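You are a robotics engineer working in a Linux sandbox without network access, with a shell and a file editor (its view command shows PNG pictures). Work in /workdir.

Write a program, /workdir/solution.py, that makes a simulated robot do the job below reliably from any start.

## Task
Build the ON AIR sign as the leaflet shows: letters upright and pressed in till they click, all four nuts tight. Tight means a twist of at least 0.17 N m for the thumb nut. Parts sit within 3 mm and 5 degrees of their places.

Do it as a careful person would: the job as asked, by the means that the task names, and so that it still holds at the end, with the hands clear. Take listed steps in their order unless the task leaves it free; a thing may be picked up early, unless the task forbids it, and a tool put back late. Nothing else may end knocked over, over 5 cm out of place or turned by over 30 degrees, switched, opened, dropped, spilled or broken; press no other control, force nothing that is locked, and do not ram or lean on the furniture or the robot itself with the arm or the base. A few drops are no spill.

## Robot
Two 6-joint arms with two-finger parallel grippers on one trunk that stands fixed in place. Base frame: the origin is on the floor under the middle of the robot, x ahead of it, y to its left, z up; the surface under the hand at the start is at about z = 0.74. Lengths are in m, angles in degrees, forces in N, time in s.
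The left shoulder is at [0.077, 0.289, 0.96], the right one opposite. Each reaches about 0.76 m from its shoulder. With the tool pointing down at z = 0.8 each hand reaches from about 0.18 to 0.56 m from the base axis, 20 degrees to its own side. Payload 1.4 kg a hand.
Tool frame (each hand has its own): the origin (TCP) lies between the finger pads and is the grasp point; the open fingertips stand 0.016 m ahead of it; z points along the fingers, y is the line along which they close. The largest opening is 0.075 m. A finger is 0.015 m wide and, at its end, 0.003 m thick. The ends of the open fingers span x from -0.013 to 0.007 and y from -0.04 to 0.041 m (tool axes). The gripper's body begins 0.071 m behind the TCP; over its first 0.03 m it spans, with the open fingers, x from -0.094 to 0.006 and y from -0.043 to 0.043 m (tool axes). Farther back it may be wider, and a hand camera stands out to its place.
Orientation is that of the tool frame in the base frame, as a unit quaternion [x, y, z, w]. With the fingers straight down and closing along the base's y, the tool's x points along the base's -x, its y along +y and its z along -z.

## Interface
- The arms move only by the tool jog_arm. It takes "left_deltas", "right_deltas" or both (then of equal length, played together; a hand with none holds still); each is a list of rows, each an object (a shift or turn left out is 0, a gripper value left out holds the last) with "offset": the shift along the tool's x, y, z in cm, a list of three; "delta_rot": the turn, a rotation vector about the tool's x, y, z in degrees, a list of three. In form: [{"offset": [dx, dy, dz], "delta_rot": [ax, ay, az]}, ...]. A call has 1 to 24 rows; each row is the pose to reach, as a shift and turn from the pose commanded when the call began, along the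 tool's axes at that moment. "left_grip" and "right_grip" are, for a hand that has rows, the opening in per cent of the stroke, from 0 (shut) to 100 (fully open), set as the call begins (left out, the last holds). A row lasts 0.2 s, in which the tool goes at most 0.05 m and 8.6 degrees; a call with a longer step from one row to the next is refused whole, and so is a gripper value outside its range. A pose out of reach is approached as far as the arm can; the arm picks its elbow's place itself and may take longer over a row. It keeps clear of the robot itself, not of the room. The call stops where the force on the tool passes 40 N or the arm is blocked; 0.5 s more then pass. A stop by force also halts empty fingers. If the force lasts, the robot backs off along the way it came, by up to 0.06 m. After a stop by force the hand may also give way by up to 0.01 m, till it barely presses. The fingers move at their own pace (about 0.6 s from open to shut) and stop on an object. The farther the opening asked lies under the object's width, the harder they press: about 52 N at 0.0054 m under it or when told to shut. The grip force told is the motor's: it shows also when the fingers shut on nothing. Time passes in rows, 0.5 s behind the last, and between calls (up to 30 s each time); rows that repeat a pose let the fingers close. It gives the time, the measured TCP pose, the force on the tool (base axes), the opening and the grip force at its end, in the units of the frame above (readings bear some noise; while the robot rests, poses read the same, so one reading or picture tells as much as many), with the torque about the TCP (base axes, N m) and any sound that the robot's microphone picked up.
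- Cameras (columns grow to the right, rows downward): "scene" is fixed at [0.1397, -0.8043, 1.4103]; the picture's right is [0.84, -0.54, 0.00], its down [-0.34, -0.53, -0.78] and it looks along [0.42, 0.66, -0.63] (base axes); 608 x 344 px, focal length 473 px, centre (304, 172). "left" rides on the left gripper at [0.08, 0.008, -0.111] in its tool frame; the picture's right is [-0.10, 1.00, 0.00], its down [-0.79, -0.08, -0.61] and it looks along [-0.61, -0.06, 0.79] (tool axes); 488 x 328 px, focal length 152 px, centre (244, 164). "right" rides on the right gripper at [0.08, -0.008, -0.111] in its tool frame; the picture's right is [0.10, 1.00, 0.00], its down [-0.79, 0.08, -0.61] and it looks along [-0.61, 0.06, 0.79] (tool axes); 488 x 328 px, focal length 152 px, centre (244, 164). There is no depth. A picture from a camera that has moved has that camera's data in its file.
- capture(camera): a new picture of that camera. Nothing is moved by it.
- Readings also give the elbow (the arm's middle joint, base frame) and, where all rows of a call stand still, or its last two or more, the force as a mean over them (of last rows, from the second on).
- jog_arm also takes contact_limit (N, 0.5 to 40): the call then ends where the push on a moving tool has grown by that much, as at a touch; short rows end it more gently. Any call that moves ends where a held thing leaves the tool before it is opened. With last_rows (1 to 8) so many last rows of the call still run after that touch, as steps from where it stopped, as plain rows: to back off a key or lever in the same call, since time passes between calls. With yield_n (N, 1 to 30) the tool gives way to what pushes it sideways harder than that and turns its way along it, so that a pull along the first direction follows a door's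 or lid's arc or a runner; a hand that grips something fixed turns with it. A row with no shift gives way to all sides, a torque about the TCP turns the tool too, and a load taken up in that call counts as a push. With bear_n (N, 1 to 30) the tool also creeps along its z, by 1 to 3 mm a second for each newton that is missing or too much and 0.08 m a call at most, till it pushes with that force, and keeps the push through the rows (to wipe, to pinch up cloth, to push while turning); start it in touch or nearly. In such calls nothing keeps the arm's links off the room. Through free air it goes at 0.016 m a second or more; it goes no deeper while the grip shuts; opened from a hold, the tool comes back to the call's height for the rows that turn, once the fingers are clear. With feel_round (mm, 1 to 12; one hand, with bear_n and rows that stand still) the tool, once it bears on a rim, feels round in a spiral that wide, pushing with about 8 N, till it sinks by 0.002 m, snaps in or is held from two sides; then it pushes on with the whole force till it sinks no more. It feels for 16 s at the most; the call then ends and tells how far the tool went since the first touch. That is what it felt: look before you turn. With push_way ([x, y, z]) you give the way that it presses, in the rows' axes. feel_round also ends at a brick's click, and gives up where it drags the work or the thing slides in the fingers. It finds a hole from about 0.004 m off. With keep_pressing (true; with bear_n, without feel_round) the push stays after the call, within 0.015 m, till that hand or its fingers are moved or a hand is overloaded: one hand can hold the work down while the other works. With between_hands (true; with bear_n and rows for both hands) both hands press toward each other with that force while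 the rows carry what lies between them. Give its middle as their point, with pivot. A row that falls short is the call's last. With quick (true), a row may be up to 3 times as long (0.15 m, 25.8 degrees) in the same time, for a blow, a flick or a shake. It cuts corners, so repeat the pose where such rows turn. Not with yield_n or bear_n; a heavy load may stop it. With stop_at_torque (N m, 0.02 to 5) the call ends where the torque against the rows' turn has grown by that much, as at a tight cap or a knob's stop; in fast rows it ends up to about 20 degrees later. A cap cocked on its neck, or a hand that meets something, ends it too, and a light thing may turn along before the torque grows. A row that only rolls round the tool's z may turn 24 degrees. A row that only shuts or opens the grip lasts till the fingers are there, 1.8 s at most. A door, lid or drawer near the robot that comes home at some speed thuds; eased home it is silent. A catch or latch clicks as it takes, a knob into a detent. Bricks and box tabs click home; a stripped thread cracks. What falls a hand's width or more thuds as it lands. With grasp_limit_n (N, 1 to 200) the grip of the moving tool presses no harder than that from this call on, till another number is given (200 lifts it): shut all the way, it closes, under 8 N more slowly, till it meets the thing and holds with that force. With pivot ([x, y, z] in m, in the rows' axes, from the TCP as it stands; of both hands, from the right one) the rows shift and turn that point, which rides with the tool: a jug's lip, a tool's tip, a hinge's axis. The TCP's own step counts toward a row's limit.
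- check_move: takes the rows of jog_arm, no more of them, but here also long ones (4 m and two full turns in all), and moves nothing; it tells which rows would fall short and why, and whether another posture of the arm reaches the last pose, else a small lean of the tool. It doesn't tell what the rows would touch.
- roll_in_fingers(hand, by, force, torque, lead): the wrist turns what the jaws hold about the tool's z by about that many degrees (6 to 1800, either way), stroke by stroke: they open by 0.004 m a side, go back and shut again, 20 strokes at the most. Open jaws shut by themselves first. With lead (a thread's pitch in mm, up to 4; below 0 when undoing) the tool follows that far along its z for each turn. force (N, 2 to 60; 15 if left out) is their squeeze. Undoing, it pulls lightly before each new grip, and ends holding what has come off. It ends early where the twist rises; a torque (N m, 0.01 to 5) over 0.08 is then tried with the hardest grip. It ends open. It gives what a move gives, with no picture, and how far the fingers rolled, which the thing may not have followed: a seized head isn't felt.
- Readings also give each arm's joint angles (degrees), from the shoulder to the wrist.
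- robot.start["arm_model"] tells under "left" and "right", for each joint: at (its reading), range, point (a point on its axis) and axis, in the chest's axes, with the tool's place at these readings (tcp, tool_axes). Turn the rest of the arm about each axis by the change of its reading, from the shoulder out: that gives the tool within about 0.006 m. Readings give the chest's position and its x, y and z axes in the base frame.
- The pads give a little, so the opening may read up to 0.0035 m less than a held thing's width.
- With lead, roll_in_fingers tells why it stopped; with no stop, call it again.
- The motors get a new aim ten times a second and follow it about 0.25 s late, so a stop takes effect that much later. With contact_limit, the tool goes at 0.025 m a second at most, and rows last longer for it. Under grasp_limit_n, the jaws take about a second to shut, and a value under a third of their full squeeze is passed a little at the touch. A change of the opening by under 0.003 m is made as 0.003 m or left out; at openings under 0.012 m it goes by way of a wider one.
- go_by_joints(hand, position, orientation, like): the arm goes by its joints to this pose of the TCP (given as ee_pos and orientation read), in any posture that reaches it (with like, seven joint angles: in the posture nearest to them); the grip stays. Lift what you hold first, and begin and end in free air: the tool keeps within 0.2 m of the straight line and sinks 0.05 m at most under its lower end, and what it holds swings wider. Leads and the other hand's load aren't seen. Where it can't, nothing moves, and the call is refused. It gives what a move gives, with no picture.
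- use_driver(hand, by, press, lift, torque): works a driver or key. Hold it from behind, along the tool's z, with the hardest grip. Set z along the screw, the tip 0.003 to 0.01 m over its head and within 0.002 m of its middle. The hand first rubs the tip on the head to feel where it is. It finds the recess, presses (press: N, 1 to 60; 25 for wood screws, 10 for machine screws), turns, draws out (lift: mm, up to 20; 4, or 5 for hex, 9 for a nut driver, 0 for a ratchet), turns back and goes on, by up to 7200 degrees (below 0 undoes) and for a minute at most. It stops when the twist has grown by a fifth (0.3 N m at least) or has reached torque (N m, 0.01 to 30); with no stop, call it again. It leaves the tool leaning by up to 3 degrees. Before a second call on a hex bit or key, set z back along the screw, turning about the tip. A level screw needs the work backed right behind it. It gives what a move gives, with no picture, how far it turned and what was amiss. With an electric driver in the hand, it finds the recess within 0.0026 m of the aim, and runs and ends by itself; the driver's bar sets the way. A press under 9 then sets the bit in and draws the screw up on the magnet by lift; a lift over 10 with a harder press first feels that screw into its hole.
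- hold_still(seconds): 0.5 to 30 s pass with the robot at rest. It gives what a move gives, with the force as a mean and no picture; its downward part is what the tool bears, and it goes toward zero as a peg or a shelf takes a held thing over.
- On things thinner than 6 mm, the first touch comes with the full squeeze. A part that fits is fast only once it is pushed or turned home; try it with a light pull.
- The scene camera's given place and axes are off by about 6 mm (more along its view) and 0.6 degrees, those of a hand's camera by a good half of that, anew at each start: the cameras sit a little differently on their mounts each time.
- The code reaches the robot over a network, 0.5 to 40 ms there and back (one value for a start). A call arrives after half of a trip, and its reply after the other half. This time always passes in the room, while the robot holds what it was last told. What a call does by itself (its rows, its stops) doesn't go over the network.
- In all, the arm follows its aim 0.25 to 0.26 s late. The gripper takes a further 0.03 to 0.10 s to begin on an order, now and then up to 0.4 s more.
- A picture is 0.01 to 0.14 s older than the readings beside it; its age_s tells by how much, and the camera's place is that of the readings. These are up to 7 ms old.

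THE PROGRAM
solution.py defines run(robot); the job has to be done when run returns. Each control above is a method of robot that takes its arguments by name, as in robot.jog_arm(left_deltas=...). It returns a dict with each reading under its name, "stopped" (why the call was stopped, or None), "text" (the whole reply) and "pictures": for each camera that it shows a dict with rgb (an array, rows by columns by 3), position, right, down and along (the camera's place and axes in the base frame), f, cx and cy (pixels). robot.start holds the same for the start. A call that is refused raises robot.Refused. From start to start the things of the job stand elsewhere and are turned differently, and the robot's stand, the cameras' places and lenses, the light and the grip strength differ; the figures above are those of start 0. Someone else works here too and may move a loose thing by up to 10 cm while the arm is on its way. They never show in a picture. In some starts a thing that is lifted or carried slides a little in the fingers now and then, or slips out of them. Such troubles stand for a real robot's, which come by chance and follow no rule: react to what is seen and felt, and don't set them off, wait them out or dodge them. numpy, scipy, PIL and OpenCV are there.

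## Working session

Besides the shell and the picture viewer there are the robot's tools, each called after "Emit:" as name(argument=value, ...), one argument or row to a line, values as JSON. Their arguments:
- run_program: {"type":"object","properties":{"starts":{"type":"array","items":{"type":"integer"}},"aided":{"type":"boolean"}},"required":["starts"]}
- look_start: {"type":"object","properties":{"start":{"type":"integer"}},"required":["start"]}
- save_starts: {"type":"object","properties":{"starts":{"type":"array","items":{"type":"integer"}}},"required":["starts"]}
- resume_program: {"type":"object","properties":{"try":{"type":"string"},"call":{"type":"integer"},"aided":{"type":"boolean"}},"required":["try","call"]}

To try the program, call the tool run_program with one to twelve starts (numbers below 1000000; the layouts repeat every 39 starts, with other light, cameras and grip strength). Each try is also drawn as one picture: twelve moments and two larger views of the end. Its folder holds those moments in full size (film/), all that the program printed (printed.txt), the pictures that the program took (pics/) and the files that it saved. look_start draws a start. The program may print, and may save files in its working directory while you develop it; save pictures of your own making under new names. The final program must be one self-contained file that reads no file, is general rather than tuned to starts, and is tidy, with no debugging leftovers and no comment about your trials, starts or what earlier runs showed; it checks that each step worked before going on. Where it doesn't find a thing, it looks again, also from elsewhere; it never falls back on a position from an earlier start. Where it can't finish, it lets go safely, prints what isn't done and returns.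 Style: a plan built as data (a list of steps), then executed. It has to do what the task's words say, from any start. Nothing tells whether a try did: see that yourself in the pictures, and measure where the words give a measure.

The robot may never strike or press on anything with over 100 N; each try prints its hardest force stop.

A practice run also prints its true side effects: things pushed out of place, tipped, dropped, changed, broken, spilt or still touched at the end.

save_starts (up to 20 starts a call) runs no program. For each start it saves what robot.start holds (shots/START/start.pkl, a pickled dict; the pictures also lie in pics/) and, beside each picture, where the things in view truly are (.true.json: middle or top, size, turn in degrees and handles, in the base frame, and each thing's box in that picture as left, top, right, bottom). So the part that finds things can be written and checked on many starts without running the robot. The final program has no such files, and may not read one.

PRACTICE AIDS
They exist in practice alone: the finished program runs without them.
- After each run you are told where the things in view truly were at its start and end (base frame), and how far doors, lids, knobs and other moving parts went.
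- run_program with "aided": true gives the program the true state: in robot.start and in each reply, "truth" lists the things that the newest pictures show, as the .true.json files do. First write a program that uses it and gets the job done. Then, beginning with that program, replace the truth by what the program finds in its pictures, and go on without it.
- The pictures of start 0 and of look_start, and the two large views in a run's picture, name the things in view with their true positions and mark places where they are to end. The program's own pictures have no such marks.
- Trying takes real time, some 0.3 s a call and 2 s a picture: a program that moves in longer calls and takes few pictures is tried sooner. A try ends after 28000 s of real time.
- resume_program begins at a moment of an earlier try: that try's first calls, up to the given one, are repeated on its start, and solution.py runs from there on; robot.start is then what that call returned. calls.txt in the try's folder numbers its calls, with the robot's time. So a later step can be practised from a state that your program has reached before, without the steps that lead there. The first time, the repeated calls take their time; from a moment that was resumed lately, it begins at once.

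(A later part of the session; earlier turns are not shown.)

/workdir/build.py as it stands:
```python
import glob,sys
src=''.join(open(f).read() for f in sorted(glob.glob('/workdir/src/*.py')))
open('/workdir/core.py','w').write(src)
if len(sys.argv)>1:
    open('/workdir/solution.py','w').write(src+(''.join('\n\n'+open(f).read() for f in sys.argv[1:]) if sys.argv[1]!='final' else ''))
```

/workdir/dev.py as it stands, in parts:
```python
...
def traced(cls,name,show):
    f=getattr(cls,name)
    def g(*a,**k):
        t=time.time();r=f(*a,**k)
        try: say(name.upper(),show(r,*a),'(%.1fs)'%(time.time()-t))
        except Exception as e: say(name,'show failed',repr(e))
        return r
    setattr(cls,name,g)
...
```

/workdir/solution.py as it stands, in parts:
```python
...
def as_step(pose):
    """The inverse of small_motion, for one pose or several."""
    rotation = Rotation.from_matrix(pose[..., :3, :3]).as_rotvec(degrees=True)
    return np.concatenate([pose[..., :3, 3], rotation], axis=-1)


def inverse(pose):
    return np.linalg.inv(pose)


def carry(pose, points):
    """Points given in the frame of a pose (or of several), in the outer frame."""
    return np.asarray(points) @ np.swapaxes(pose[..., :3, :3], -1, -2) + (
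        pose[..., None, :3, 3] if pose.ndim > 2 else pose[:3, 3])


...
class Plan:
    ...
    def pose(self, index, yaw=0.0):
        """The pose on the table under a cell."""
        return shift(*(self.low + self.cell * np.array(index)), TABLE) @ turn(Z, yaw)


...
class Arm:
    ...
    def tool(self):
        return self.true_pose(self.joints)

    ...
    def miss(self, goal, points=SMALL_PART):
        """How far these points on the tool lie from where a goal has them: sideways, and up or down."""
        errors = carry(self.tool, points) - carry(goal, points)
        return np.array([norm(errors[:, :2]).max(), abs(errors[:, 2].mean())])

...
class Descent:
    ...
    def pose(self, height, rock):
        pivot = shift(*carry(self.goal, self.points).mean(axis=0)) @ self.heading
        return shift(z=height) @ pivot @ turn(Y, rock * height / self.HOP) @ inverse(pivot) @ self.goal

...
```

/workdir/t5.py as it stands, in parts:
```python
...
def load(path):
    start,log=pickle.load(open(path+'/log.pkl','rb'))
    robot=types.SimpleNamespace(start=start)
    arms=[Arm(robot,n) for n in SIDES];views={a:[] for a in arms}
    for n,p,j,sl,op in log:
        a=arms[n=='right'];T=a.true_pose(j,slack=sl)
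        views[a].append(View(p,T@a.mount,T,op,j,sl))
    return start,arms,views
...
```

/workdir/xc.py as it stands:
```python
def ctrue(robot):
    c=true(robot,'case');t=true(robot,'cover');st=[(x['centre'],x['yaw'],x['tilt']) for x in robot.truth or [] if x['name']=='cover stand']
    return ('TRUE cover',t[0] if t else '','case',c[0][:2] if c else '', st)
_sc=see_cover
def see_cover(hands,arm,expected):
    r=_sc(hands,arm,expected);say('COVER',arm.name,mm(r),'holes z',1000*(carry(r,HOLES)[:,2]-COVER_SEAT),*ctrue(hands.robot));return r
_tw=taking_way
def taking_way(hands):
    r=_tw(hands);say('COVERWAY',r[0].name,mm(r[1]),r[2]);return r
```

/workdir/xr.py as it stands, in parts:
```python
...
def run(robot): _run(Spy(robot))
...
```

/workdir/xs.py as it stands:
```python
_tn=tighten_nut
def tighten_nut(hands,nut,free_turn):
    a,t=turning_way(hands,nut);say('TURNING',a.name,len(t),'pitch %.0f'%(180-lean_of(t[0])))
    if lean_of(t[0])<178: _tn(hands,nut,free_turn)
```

Emit:
run_program(
  starts=[2,5,7,8,9,11,14,15],
  aided=true,
)

```text
start 2: the program crashed; ended at 0 s after 0 calls; force stops 0; side effects: none; picture: runs/058_start2/film.png
truly, at the start (base frame, m): sign case middle [0.357, -0.099, 0.768], turned -91.0 degrees; spacer sleeve middle [0.252, 0.036, 0.75], turned 129.0 degrees; spacer sleeve middle [0.264, -0.202, 0.75], turned 138.0 degrees; spacer sleeve middle [0.193, -0.105, 0.75], turned 35.0 degrees; spacer sleeve middle [0.379, -0.425, 0.75], turned 100.0 degrees; clear cover middle [0.462, -0.104, 0.802], turned -88.0 degrees; red letter tile middle [0.44, 0.135, 0.749], turned 80.0 degrees; orange letter tile middle [0.27, 0.259, 0.749], turned 10.0 degrees; yellow letter tile middle [0.455, 0.251, 0.749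], turned -43.0 degrees; green letter tile middle [0.343, 0.355, 0.749], turned -18.0 degrees; blue letter tile middle [0.241, 0.161, 0.749], turned -20.0 degrees; thumb nut middle [0.365, -0.369, 0.747], turned 90.0 degrees; thumb nut middle [0.442, -0.441, 0.747], turned -174.0 degrees; thumb nut middle [0.531, 0.001, 0.747], turned -157.0 degrees; thumb nut middle [0.298, -0.387, 0.747], turned 173.0 degrees; cover stand middle [0.462, -0.104, 0.752], turned -88.0 degrees
truly, at the end (base frame, m): sign case middle [0.357, -0.099, 0.768], turned -91.0 degrees; spacer sleeve middle [0.252, 0.036, 0.75], turned 129.0 degrees; spacer sleeve middle [0.264, -0.202, 0.75], turned 138.0 degrees; spacer sleeve middle [0.193, -0.105, 0.75], turned 35.0 degrees; spacer sleeve middle [0.379, -0.425, 0.75], turned 100.0 degrees; clear cover middle [0.462, -0.104, 0.802], turned -88.0 degrees; red letter tile middle [0.44, 0.135, 0.749], turned 80.0 degrees; orange letter tile middle [0.27, 0.259, 0.749], turned 10.0 degrees; yellow letter tile middle [0.455, 0.251, 0.749], turned -43.0 degrees; green letter tile middle [0.343, 0.355, 0.749], turned -18.0 degrees; blue letter tile middle [0.241, 0.161, 0.749], turned -20.0 degrees; thumb nut middle [0.365, -0.369, 0.747], turned 90.0 degrees; thumb nut middle [0.442, -0.441, 0.747], turned -174.0 degrees; thumb nut middle [0.531, 0.001, 0.747], turned -157.0 degrees; thumb nut middle [0.298, -0.387, 0.747], turned 173.0 degrees; cover stand middle [0.462, -0.104, 0.752], turned -88.0 degrees
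Traceback (most recent call last):
  File "solution.py", line 2322, in <module>
    traced(Hands,'touch_down',lambda r,h,arm,tool:'rise %.1f'%(1000*(carry(arm.tool,FINGER_FACE)[:,2].min()+GIVE_PER_NEWTON*arm.force[2]-TABLE)))
    ~~~~~~^^^^^^^^^^^^^^^^^^^^^^^^^^^^^^^^^^^^^^^^^^^^^^^^^^^^^^^^^^^^^^^^^^^^^^^^^^^^^^^^^^^^^^^^^^^^^^^^^^^^^^^^^^^^^^^^^^^^^^^^^^^^^^^^^^^^^^^
  File "solution.py", line 2302, in traced
    f=getattr(cls,name)
AttributeError: type object 'Hands' has no attribute 'touch_down'

start 5: the program crashed; ended at 0 s after 0 calls; force stops 0; side effects: none; picture: runs/058_start5/film.png
truly, at the start (base frame, m): sign case middle [0.355, -0.085, 0.768], turned -87.0 degrees; spacer sleeve middle [0.185, -0.357, 0.75], turned -55.0 degrees; spacer sleeve middle [0.237, -0.344, 0.75], turned 5.0 degrees; spacer sleeve middle [0.19, -0.13, 0.75], turned 160.0 degrees; spacer sleeve middle [0.556, -0.248, 0.75], turned 165.0 degrees; clear cover middle [0.473, -0.083, 0.802], turned -89.0 degrees; red letter tile middle [0.215, -0.033, 0.749], turned -60.0 degrees; orange letter tile middle [0.536, 0.082, 0.749], turned 179.0 degrees; yellow letter tile middle [0.557, -0.107, 0.749], turned 3.0 degrees; green letter tile middle [0.313, 0.272, 0.749], turned 175.0 degrees; blue letter tile middle [0.22, 0.138, 0.749], turned -139.0 degrees; thumb nut middle [0.346, -0.352, 0.747], turned 165.0 degrees; thumb nut middle [0.369, -0.445, 0.747], turned -30.0 degrees; thumb nut middle [0.298, -0.353, 0.747], turned 9.0 degrees; thumb nut middle [0.48, -0.383, 0.747], turned -158.0 degrees; cover stand middle [0.473, -0.083, 0.752], turned -89.0 degrees
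truly, at the end (base frame, m): sign case middle [0.355, -0.085, 0.768], turned -87.0 degrees; spacer sleeve middle [0.185, -0.357, 0.75], turned -55.0 degrees; spacer sleeve middle [0.237, -0.344, 0.75], turned 5.0 degrees; spacer sleeve middle [0.19, -0.13, 0.75], turned 160.0 degrees; spacer sleeve middle [0.556, -0.248, 0.75], turned 165.0 degrees; clear cover middle [0.473, -0.083, 0.802], turned -89.0 degrees; red letter tile middle [0.215, -0.033, 0.749], turned -60.0 degrees; orange letter tile middle [0.536, 0.082, 0.749], turned 179.0 degrees; yellow letter tile middle [0.557, -0.107, 0.749], turned 3.0 degrees; green letter tile middle [0.313, 0.272, 0.749], turned 175.0 degrees; blue letter tile middle [0.22, 0.138, 0.749], turned -139.0 degrees; thumb nut middle [0.346, -0.352, 0.747], turned 165.0 degrees; thumb nut middle [0.369, -0.445, 0.747], turned -30.0 degrees; thumb nut middle [0.298, -0.353, 0.747], turned 9.0 degrees; thumb nut middle [0.48, -0.383, 0.747], turned -158.0 degrees; cover stand middle [0.473, -0.083, 0.752], turned -89.0 degrees
Traceback (most recent call last):
  File "solution.py", line 2322, in <module>
    traced(Hands,'touch_down',lambda r,h,arm,tool:'rise %.1f'%(1000*(carry(arm.tool,FINGER_FACE)[:,2].min()+GIVE_PER_NEWTON*arm.force[2]-TABLE)))
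    ~~~~~~^^^^^^^^^^^^^^^^^^^^^^^^^^^^^^^^^^^^^^^^^^^^^^^^^^^^^^^^^^^^^^^^^^^^^^^^^^^^^^^^^^^^^^^^^^^^^^^^^^^^^^^^^^^^^^^^^^^^^^^^^^^^^^^^^^^^^^^
  File "solution.py", line 2302, in traced
    f=getattr(cls,name)
AttributeError: type object 'Hands' has no attribute 'touch_down'

start 7: the program crashed; ended at 0 s after 0 calls; force stops 0; side effects: none; picture: runs/058_start7/film.png
truly, at the start (base frame, m): sign case middle [0.44, 0.043, 0.768], turned -90.0 degrees; spacer sleeve middle [0.486, -0.289, 0.75], turned 101.0 degrees; spacer sleeve middle [0.33, -0.009, 0.75], turned 38.0 degrees; spacer sleeve middle [0.285, -0.011, 0.75], turned 138.0 degrees; spacer sleeve middle [0.484, -0.211, 0.75], turned 142.0 degrees; clear cover middle [0.571, 0.011, 0.802], turned -86.0 degrees; red letter tile middle [0.38, 0.374, 0.749], turned 121.0 degrees; orange letter tile middle [0.308, 0.266, 0.749], turned -38.0 degrees; yellow letter tile middle [0.702, 0.243, 0.749], turned -28.0 degrees; green letter tile middle [0.328, 0.123, 0.749], turned -117.0 degrees; blue letter tile middle [0.519, 0.276, 0.749], turned 150.0 degrees; thumb nut middle [0.584, -0.381, 0.747], turned 166.0 degrees; thumb nut middle [0.275, -0.088, 0.747], turned -159.0 degrees; thumb nut middle [0.288, -0.255, 0.747], turned 27.0 degrees; thumb nut middle [0.371, -0.166, 0.747], turned -174.0 degrees; cover stand middle [0.571, 0.011, 0.752], turned -86.0 degrees
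truly, at the end (base frame, m): sign case middle [0.44, 0.043, 0.768], turned -90.0 degrees; spacer sleeve middle [0.486, -0.289, 0.75], turned 101.0 degrees; spacer sleeve middle [0.33, -0.009, 0.75], turned 38.0 degrees; spacer sleeve middle [0.285, -0.011, 0.75], turned 138.0 degrees; spacer sleeve middle [0.484, -0.211, 0.75], turned 142.0 degrees; clear cover middle [0.571, 0.011, 0.802], turned -86.0 degrees; red letter tile middle [0.38, 0.374, 0.749], turned 121.0 degrees; orange letter tile middle [0.308, 0.266, 0.749], turned -38.0 degrees; yellow letter tile middle [0.702, 0.243, 0.749], turned -28.0 degrees; green letter tile middle [0.328, 0.123, 0.749], turned -117.0 degrees; blue letter tile middle [0.519, 0.276, 0.749], turned 150.0 degrees; thumb nut middle [0.584, -0.381, 0.747], turned 166.0 degrees; thumb nut middle [0.275, -0.088, 0.747], turned -159.0 degrees; thumb nut middle [0.288, -0.255, 0.747], turned 27.0 degrees; thumb nut middle [0.371, -0.166, 0.747], turned -174.0 degrees; cover stand middle [0.571, 0.011, 0.752], turned -86.0 degrees
Traceback (most recent call last):
  File "solution.py", line 2322, in <module>
    traced(Hands,'touch_down',lambda r,h,arm,tool:'rise %.1f'%(1000*(carry(arm.tool,FINGER_FACE)[:,2].min()+GIVE_PER_NEWTON*arm.force[2]-TABLE)))
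    ~~~~~~^^^^^^^^^^^^^^^^^^^^^^^^^^^^^^^^^^^^^^^^^^^^^^^^^^^^^^^^^^^^^^^^^^^^^^^^^^^^^^^^^^^^^^^^^^^^^^^^^^^^^^^^^^^^^^^^^^^^^^^^^^^^^^^^^^^^^^^
  File "solution.py", line 2302, in traced
    f=getattr(cls,name)
AttributeError: type object 'Hands' has no attribute 'touch_down'

start 8: the program crashed; ended at 0 s after 0 calls; force stops 0; side effects: none; picture: runs/058_start8/film.png
truly, at the start (base frame, m): sign case middle [0.401, -0.079, 0.768], turned -90.0 degrees; spacer sleeve middle [0.51, -0.416, 0.75], turned -167.0 degrees; spacer sleeve middle [0.409, -0.298, 0.75], turned -166.0 degrees; spacer sleeve middle [0.584, -0.259, 0.75], turned 115.0 degrees; spacer sleeve middle [0.226, -0.041, 0.75], turned -143.0 degrees; clear cover middle [0.514, 0.013, 0.802], turned -86.0 degrees; red letter tile middle [0.558, 0.289, 0.749], turned 123.0 degrees; orange letter tile middle [0.341, 0.268, 0.749], turned -107.0 degrees; yellow letter tile middle [0.286, 0.015, 0.749], turned 87.0 degrees; green letter tile middle [0.592, 0.044, 0.749], turned 5.0 degrees; blue letter tile middle [0.422, 0.182, 0.749], turned 25.0 degrees; thumb nut middle [0.198, -0.112, 0.747], turned -124.0 degrees; thumb nut middle [0.327, -0.429, 0.747], turned -82.0 degrees; thumb nut middle [0.264, -0.262, 0.747], turned 53.0 degrees; thumb nut middle [0.278, -0.063, 0.747], turned 168.0 degrees; cover stand middle [0.514, 0.013, 0.752], turned -86.0 degrees
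truly, at the end (base frame, m): sign case middle [0.401, -0.079, 0.768], turned -90.0 degrees; spacer sleeve middle [0.51, -0.416, 0.75], turned -167.0 degrees; spacer sleeve middle [0.409, -0.298, 0.75], turned -166.0 degrees; spacer sleeve middle [0.584, -0.259, 0.75], turned 115.0 degrees; spacer sleeve middle [0.226, -0.041, 0.75], turned -143.0 degrees; clear cover middle [0.514, 0.013, 0.802], turned -86.0 degrees; red letter tile middle [0.558, 0.289, 0.749], turned 123.0 degrees; orange letter tile middle [0.341, 0.268, 0.749], turned -107.0 degrees; yellow letter tile middle [0.286, 0.015, 0.749], turned 87.0 degrees; green letter tile middle [0.592, 0.044, 0.749], turned 5.0 degrees; blue letter tile middle [0.422, 0.182, 0.749], turned 25.0 degrees; thumb nut middle [0.198, -0.112, 0.747], turned -124.0 degrees; thumb nut middle [0.327, -0.429, 0.747], turned -82.0 degrees; thumb nut middle [0.264, -0.262, 0.747], turned 53.0 degrees; thumb nut middle [0.278, -0.063, 0.747], turned 168.0 degrees; cover stand middle [0.514, 0.013, 0.752], turned -86.0 degrees
Traceback (most recent call last):
  File "solution.py", line 2322, in <module>
    traced(Hands,'touch_down',lambda r,h,arm,tool:'rise %.1f'%(1000*(carry(arm.tool,FINGER_FACE)[:,2].min()+GIVE_PER_NEWTON*arm.force[2]-TABLE)))
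    ~~~~~~^^^^^^^^^^^^^^^^^^^^^^^^^^^^^^^^^^^^^^^^^^^^^^^^^^^^^^^^^^^^^^^^^^^^^^^^^^^^^^^^^^^^^^^^^^^^^^^^^^^^^^^^^^^^^^^^^^^^^^^^^^^^^^^^^^^^^^^
  File "solution.py", line 2302, in traced
    f=getattr(cls,name)
AttributeError: type object 'Hands' has no attribute 'touch_down'

start 9: the program crashed; ended at 0 s after 0 calls; force stops 0; side effects: none; picture: runs/058_start9/film.png
truly, at the start (base frame, m): sign case middle [0.426, -0.118, 0.768], turned -90.0 degrees; spacer sleeve middle [0.497, -0.473, 0.75], turned -176.0 degrees; spacer sleeve middle [0.308, -0.23, 0.75], turned 129.0 degrees; spacer sleeve middle [0.44, -0.391, 0.75], turned -98.0 degrees; spacer sleeve middle [0.325, -0.355, 0.75], turned -9.0 degrees; clear cover middle [0.581, -0.168, 0.802], turned -91.0 degrees; red letter tile middle [0.587, 0.172, 0.749], turned -142.0 degrees; orange letter tile middle [0.36, 0.124, 0.749], turned 126.0 degrees; yellow letter tile middle [0.307, -0.023, 0.749], turned 65.0 degrees; green letter tile middle [0.337, 0.268, 0.749], turned -148.0 degrees; blue letter tile middle [0.498, 0.135, 0.749], turned 103.0 degrees; thumb nut middle [0.371, -0.477, 0.747], turned -56.0 degrees; thumb nut middle [0.637, -0.362, 0.747], turned -43.0 degrees; thumb nut middle [0.294, -0.404, 0.747], turned 103.0 degrees; thumb nut middle [0.461, -0.586, 0.747], turned 154.0 degrees; cover stand middle [0.581, -0.168, 0.752], turned -91.0 degrees
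truly, at the end (base frame, m): sign case middle [0.426, -0.118, 0.768], turned -90.0 degrees; spacer sleeve middle [0.497, -0.473, 0.75], turned -176.0 degrees; spacer sleeve middle [0.308, -0.23, 0.75], turned 129.0 degrees; spacer sleeve middle [0.44, -0.391, 0.75], turned -98.0 degrees; spacer sleeve middle [0.325, -0.355, 0.75], turned -9.0 degrees; clear cover middle [0.581, -0.168, 0.802], turned -91.0 degrees; red letter tile middle [0.587, 0.172, 0.749], turned -142.0 degrees; orange letter tile middle [0.36, 0.124, 0.749], turned 126.0 degrees; yellow letter tile middle [0.307, -0.023, 0.749], turned 65.0 degrees; green letter tile middle [0.337, 0.268, 0.749], turned -148.0 degrees; blue letter tile middle [0.498, 0.135, 0.749], turned 103.0 degrees; thumb nut middle [0.371, -0.477, 0.747], turned -56.0 degrees; thumb nut middle [0.637, -0.362, 0.747], turned -43.0 degrees; thumb nut middle [0.294, -0.404, 0.747], turned 103.0 degrees; thumb nut middle [0.461, -0.586, 0.747], turned 154.0 degrees; cover stand middle [0.581, -0.168, 0.752], turned -91.0 degrees
Traceback (most recent call last):
  File "solution.py", line 2322, in <module>
    traced(Hands,'touch_down',lambda r,h,arm,tool:'rise %.1f'%(1000*(carry(arm.tool,FINGER_FACE)[:,2].min()+GIVE_PER_NEWTON*arm.force[2]-TABLE)))
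    ~~~~~~^^^^^^^^^^^^^^^^^^^^^^^^^^^^^^^^^^^^^^^^^^^^^^^^^^^^^^^^^^^^^^^^^^^^^^^^^^^^^^^^^^^^^^^^^^^^^^^^^^^^^^^^^^^^^^^^^^^^^^^^^^^^^^^^^^^^^^^
  File "solution.py", line 2302, in traced
    f=getattr(cls,name)
AttributeError: type object 'Hands' has no attribute 'touch_down'

start 11: the program crashed; ended at 0 s after 0 calls; force stops 0; side effects: none; picture: runs/058_start11/film.png
truly, at the start (base frame, m): sign case middle [0.358, -0.096, 0.768], turned -107.0 degrees; spacer sleeve middle [0.588, -0.212, 0.75], turned 150.0 degrees; spacer sleeve middle [0.497, -0.354, 0.75], turned 122.0 degrees; spacer sleeve middle [0.303, -0.323, 0.75], turned 73.0 degrees; spacer sleeve middle [0.521, -0.26, 0.75], turned -157.0 degrees; clear cover middle [0.516, -0.047, 0.802], turned -94.0 degrees; red letter tile middle [0.363, 0.386, 0.749], turned 4.0 degrees; orange letter tile middle [0.343, 0.298, 0.749], turned 171.0 degrees; yellow letter tile middle [0.387, 0.176, 0.749], turned 52.0 degrees; green letter tile middle [0.621, 0.231, 0.749], turned 121.0 degrees; blue letter tile middle [0.476, 0.216, 0.749], turned -131.0 degrees; thumb nut middle [0.355, -0.373, 0.747], turned 34.0 degrees; thumb nut middle [0.342, -0.436, 0.747], turned 105.0 degrees; thumb nut middle [0.59, -0.357, 0.747], turned 95.0 degrees; thumb nut middle [0.506, -0.306, 0.747], turned 124.0 degrees; cover stand middle [0.516, -0.047, 0.752], turned -94.0 degrees
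truly, at the end (base frame, m): sign case middle [0.358, -0.096, 0.768], turned -107.0 degrees; spacer sleeve middle [0.588, -0.212, 0.75], turned 150.0 degrees; spacer sleeve middle [0.497, -0.354, 0.75], turned 122.0 degrees; spacer sleeve middle [0.303, -0.323, 0.75], turned 73.0 degrees; spacer sleeve middle [0.521, -0.26, 0.75], turned -157.0 degrees; clear cover middle [0.516, -0.047, 0.802], turned -94.0 degrees; red letter tile middle [0.363, 0.386, 0.749], turned 4.0 degrees; orange letter tile middle [0.343, 0.298, 0.749], turned 171.0 degrees; yellow letter tile middle [0.387, 0.176, 0.749], turned 52.0 degrees; green letter tile middle [0.621, 0.231, 0.749], turned 121.0 degrees; blue letter tile middle [0.476, 0.216, 0.749], turned -131.0 degrees; thumb nut middle [0.355, -0.373, 0.747], turned 34.0 degrees; thumb nut middle [0.342, -0.436, 0.747], turned 105.0 degrees; thumb nut middle [0.59, -0.357, 0.747], turned 95.0 degrees; thumb nut middle [0.506, -0.306, 0.747], turned 124.0 degrees; cover stand middle [0.516, -0.047, 0.752], turned -94.0 degrees
Traceback (most recent call last):
  File "solution.py", line 2322, in <module>
    traced(Hands,'touch_down',lambda r,h,arm,tool:'rise %.1f'%(1000*(carry(arm.tool,FINGER_FACE)[:,2].min()+GIVE_PER_NEWTON*arm.force[2]-TABLE)))
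    ~~~~~~^^^^^^^^^^^^^^^^^^^^^^^^^^^^^^^^^^^^^^^^^^^^^^^^^^^^^^^^^^^^^^^^^^^^^^^^^^^^^^^^^^^^^^^^^^^^^^^^^^^^^^^^^^^^^^^^^^^^^^^^^^^^^^^^^^^^^^^
  File "solution.py", line 2302, in traced
    f=getattr(cls,name)
AttributeError: type object 'Hands' has no attribute 'touch_down'

start 14: the program crashed; ended at 0 s after 0 calls; force stops 0; side effects: none; picture: runs/058_start14/film.png
truly, at the start (base frame, m): sign case middle [0.475, -0.104, 0.768], turned -91.0 degrees; spacer sleeve middle [0.537, -0.369, 0.75], turned 132.0 degrees; spacer sleeve middle [0.282, -0.218, 0.75], turned 167.0 degrees; spacer sleeve middle [0.661, -0.241, 0.75], turned 38.0 degrees; spacer sleeve middle [0.497, -0.369, 0.75], turned -68.0 degrees; clear cover middle [0.603, -0.027, 0.802], turned -80.0 degrees; red letter tile middle [0.477, 0.14, 0.749], turned 46.0 degrees; orange letter tile middle [0.445, 0.32, 0.749], turned 114.0 degrees; yellow letter tile middle [0.344, 0.104, 0.749], turned 110.0 degrees; green letter tile middle [0.311, 0.246, 0.749], turned -68.0 degrees; blue letter tile middle [0.309, -0.035, 0.749], turned -138.0 degrees; thumb nut middle [0.307, -0.415, 0.747], turned -80.0 degrees; thumb nut middle [0.675, -0.43, 0.747], turned 164.0 degrees; thumb nut middle [0.606, -0.477, 0.747], turned 127.0 degrees; thumb nut middle [0.368, -0.252, 0.747], turned -94.0 degrees
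truly, at the end (base frame, m): sign case middle [0.475, -0.104, 0.768], turned -91.0 degrees; spacer sleeve middle [0.537, -0.369, 0.75], turned 132.0 degrees; spacer sleeve middle [0.282, -0.218, 0.75], turned 167.0 degrees; spacer sleeve middle [0.661, -0.241, 0.75], turned 38.0 degrees; spacer sleeve middle [0.497, -0.369, 0.75], turned -68.0 degrees; clear cover middle [0.603, -0.027, 0.802], turned -80.0 degrees; red letter tile middle [0.477, 0.14, 0.749], turned 46.0 degrees; orange letter tile middle [0.445, 0.32, 0.749], turned 114.0 degrees; yellow letter tile middle [0.344, 0.104, 0.749], turned 110.0 degrees; green letter tile middle [0.311, 0.246, 0.749], turned -68.0 degrees; blue letter tile middle [0.309, -0.035, 0.749], turned -138.0 degrees; thumb nut middle [0.307, -0.415, 0.747], turned -80.0 degrees; thumb nut middle [0.675, -0.43, 0.747], turned 164.0 degrees; thumb nut middle [0.606, -0.477, 0.747], turned 127.0 degrees; thumb nut middle [0.368, -0.252, 0.747], turned -94.0 degrees
Traceback (most recent call last):
  File "solution.py", line 2322, in <module>
    traced(Hands,'touch_down',lambda r,h,arm,tool:'rise %.1f'%(1000*(carry(arm.tool,FINGER_FACE)[:,2].min()+GIVE_PER_NEWTON*arm.force[2]-TABLE)))
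    ~~~~~~^^^^^^^^^^^^^^^^^^^^^^^^^^^^^^^^^^^^^^^^^^^^^^^^^^^^^^^^^^^^^^^^^^^^^^^^^^^^^^^^^^^^^^^^^^^^^^^^^^^^^^^^^^^^^^^^^^^^^^^^^^^^^^^^^^^^^^^
  File "solution.py", line 2302, in traced
    f=getattr(cls,name)
AttributeError: type object 'Hands' has no attribute 'touch_down'

start 15: the program crashed; ended at 0 s after 0 calls; force stops 0; side effects: none; picture: runs/058_start15/film.png
truly, at the start (base frame, m): sign case middle [0.42, -0.046, 0.768], turned -92.0 degrees; spacer sleeve middle [0.391, -0.383, 0.75], turned -162.0 degrees; spacer sleeve middle [0.456, -0.361, 0.75], turned -90.0 degrees; spacer sleeve middle [0.568, -0.231, 0.75], turned -179.0 degrees; spacer sleeve middle [0.528, -0.285, 0.75], turned 19.0 degrees; clear cover middle [0.546, 0.01, 0.802], turned -102.0 degrees; red letter tile middle [0.385, 0.354, 0.749], turned 69.0 degrees; orange letter tile middle [0.657, 0.22, 0.749], turned 161.0 degrees; yellow letter tile middle [0.266, 0.304, 0.749], turned 77.0 degrees; green letter tile middle [0.521, 0.236, 0.749], turned -118.0 degrees; blue letter tile middle [0.292, 0.167, 0.749], turned -124.0 degrees; thumb nut middle [0.492, -0.45, 0.747], turned 101.0 degrees; thumb nut middle [0.226, -0.01, 0.747], turned 16.0 degrees; thumb nut middle [0.43, -0.306, 0.747], turned 11.0 degrees; thumb nut middle [0.259, -0.085, 0.747], turned 167.0 degrees; cover stand middle [0.546, 0.01, 0.752], turned -102.0 degrees
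truly, at the end (base frame, m): sign case middle [0.42, -0.046, 0.768], turned -92.0 degrees; spacer sleeve middle [0.391, -0.383, 0.75], turned -162.0 degrees; spacer sleeve middle [0.456, -0.361, 0.75], turned -90.0 degrees; spacer sleeve middle [0.568, -0.231, 0.75], turned -179.0 degrees; spacer sleeve middle [0.528, -0.285, 0.75], turned 19.0 degrees; clear cover middle [0.546, 0.01, 0.802], turned -102.0 degrees; red letter tile middle [0.385, 0.354, 0.749], turned 69.0 degrees; orange letter tile middle [0.657, 0.22, 0.749], turned 161.0 degrees; yellow letter tile middle [0.266, 0.304, 0.749], turned 77.0 degrees; green letter tile middle [0.521, 0.236, 0.749], turned -118.0 degrees; blue letter tile middle [0.292, 0.167, 0.749], turned -124.0 degrees; thumb nut middle [0.492, -0.45, 0.747], turned 101.0 degrees; thumb nut middle [0.226, -0.01, 0.747], turned 16.0 degrees; thumb nut middle [0.43, -0.306, 0.747], turned 11.0 degrees; thumb nut middle [0.259, -0.085, 0.747], turned 167.0 degrees; cover stand middle [0.546, 0.01, 0.752], turned -102.0 degrees
Traceback (most recent call last):
  File "solution.py", line 2322, in <module>
    traced(Hands,'touch_down',lambda r,h,arm,tool:'rise %.1f'%(1000*(carry(arm.tool,FINGER_FACE)[:,2].min()+GIVE_PER_NEWTON*arm.force[2]-TABLE)))
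    ~~~~~~^^^^^^^^^^^^^^^^^^^^^^^^^^^^^^^^^^^^^^^^^^^^^^^^^^^^^^^^^^^^^^^^^^^^^^^^^^^^^^^^^^^^^^^^^^^^^^^^^^^^^^^^^^^^^^^^^^^^^^^^^^^^^^^^^^^^^^^
  File "solution.py", line 2302, in traced
    f=getattr(cls,name)
AttributeError: type object 'Hands' has no attribute 'touch_down'
```

```bash
cd /workdir && python3 - <<'EOF'
L=open('xr.py').read().split('\n')
i=[k for k,l in enumerate(L) if "'touch_down'" in l];print(i)
s='\n'.join(L);print('_touch' in s, s.count('Descent'))
for f in ('dev.py','xc.py'): print(f,"touch_down" in open(f).read())
EOF
grep -n "touch_down\|traced(Hands,'take'" *.py | cut -c1-80
```

```text
[]
False 0
dev.py True
xc.py False
dev.py:68:traced(Hands,'touch_down',lambda r,h,arm,tool:'rise %.1f'%(1000*(carry
dev.py:71:traced(Hands,'take',lambda r,h,arm,part,pose,hold:(arm.name,part.kind,
solution.py:2322:traced(Hands,'touch_down',lambda r,h,arm,tool:'rise %.1f'%(1000
solution.py:2325:traced(Hands,'take',lambda r,h,arm,part,pose,hold:(arm.name,par
x6.py:11:        h.touch_down(arm,tool);z=arm.tool[2,3]-tool[2,3]+GIVE_PER_NEWTO
```

```bash
cd /workdir && python3 - <<'EOF'
s=open('dev.py').read()
a=s.index("traced(Hands,'touch_down'");b=s.index('\n',a)
s=s[:a]+'''def _touch(r,d,*a):
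    arm=d.arm;m=inverse(d.goal)@arm.tool;e=1000*(carry(arm.tool,d.points)-carry(d.goal,d.points)).mean(0)
    return '%s %s h %.1f toolxy %s yaw %.1f rock %.1f elbow %.0f'%(arm.name,arm.load and arm.load.kind,1000*r,e[:2]@arm.tool[:2,:2],as_step(m)[5],d.rock,arm.joints[2])
traced(Descent,'touch',_touch)
traced(Descent,'alight',lambda r,d,tol,height=0.0:(r,1000*d.arm.miss(d.pose(height,d.rock),d.points)))'''+s[b:]
s=s.replace("traced(Hands,'take',lambda r,h,arm,part,pose,hold:(arm.name,","traced(Hands,'take',lambda r,h,d,part,pose,hold:(d.arm.name,")
open('dev.py','w').write(s)
s=open('build.py').read()
s+='''    import subprocess,tempfile
    with tempfile.TemporaryDirectory() as d: print(subprocess.run([sys.executable,'-c','import runpy;runpy.run_path("/workdir/solution.py")["run"];print("import ok")'],cwd=d,capture_output=True,text=True,stderr=None) if 0 else subprocess.getoutput(f'cd {d} && {sys.executable} -c \\'import runpy;runpy.run_path("/workdir/solution.py")["run"];print("import ok")\\' 2>&1 | tail -4'))
'''
open('build.py','w').write(s)
EOF
python3 build.py dev.py xc.py xr.py xs.py; rm -rf runs/058_*
```

```text
import ok
```

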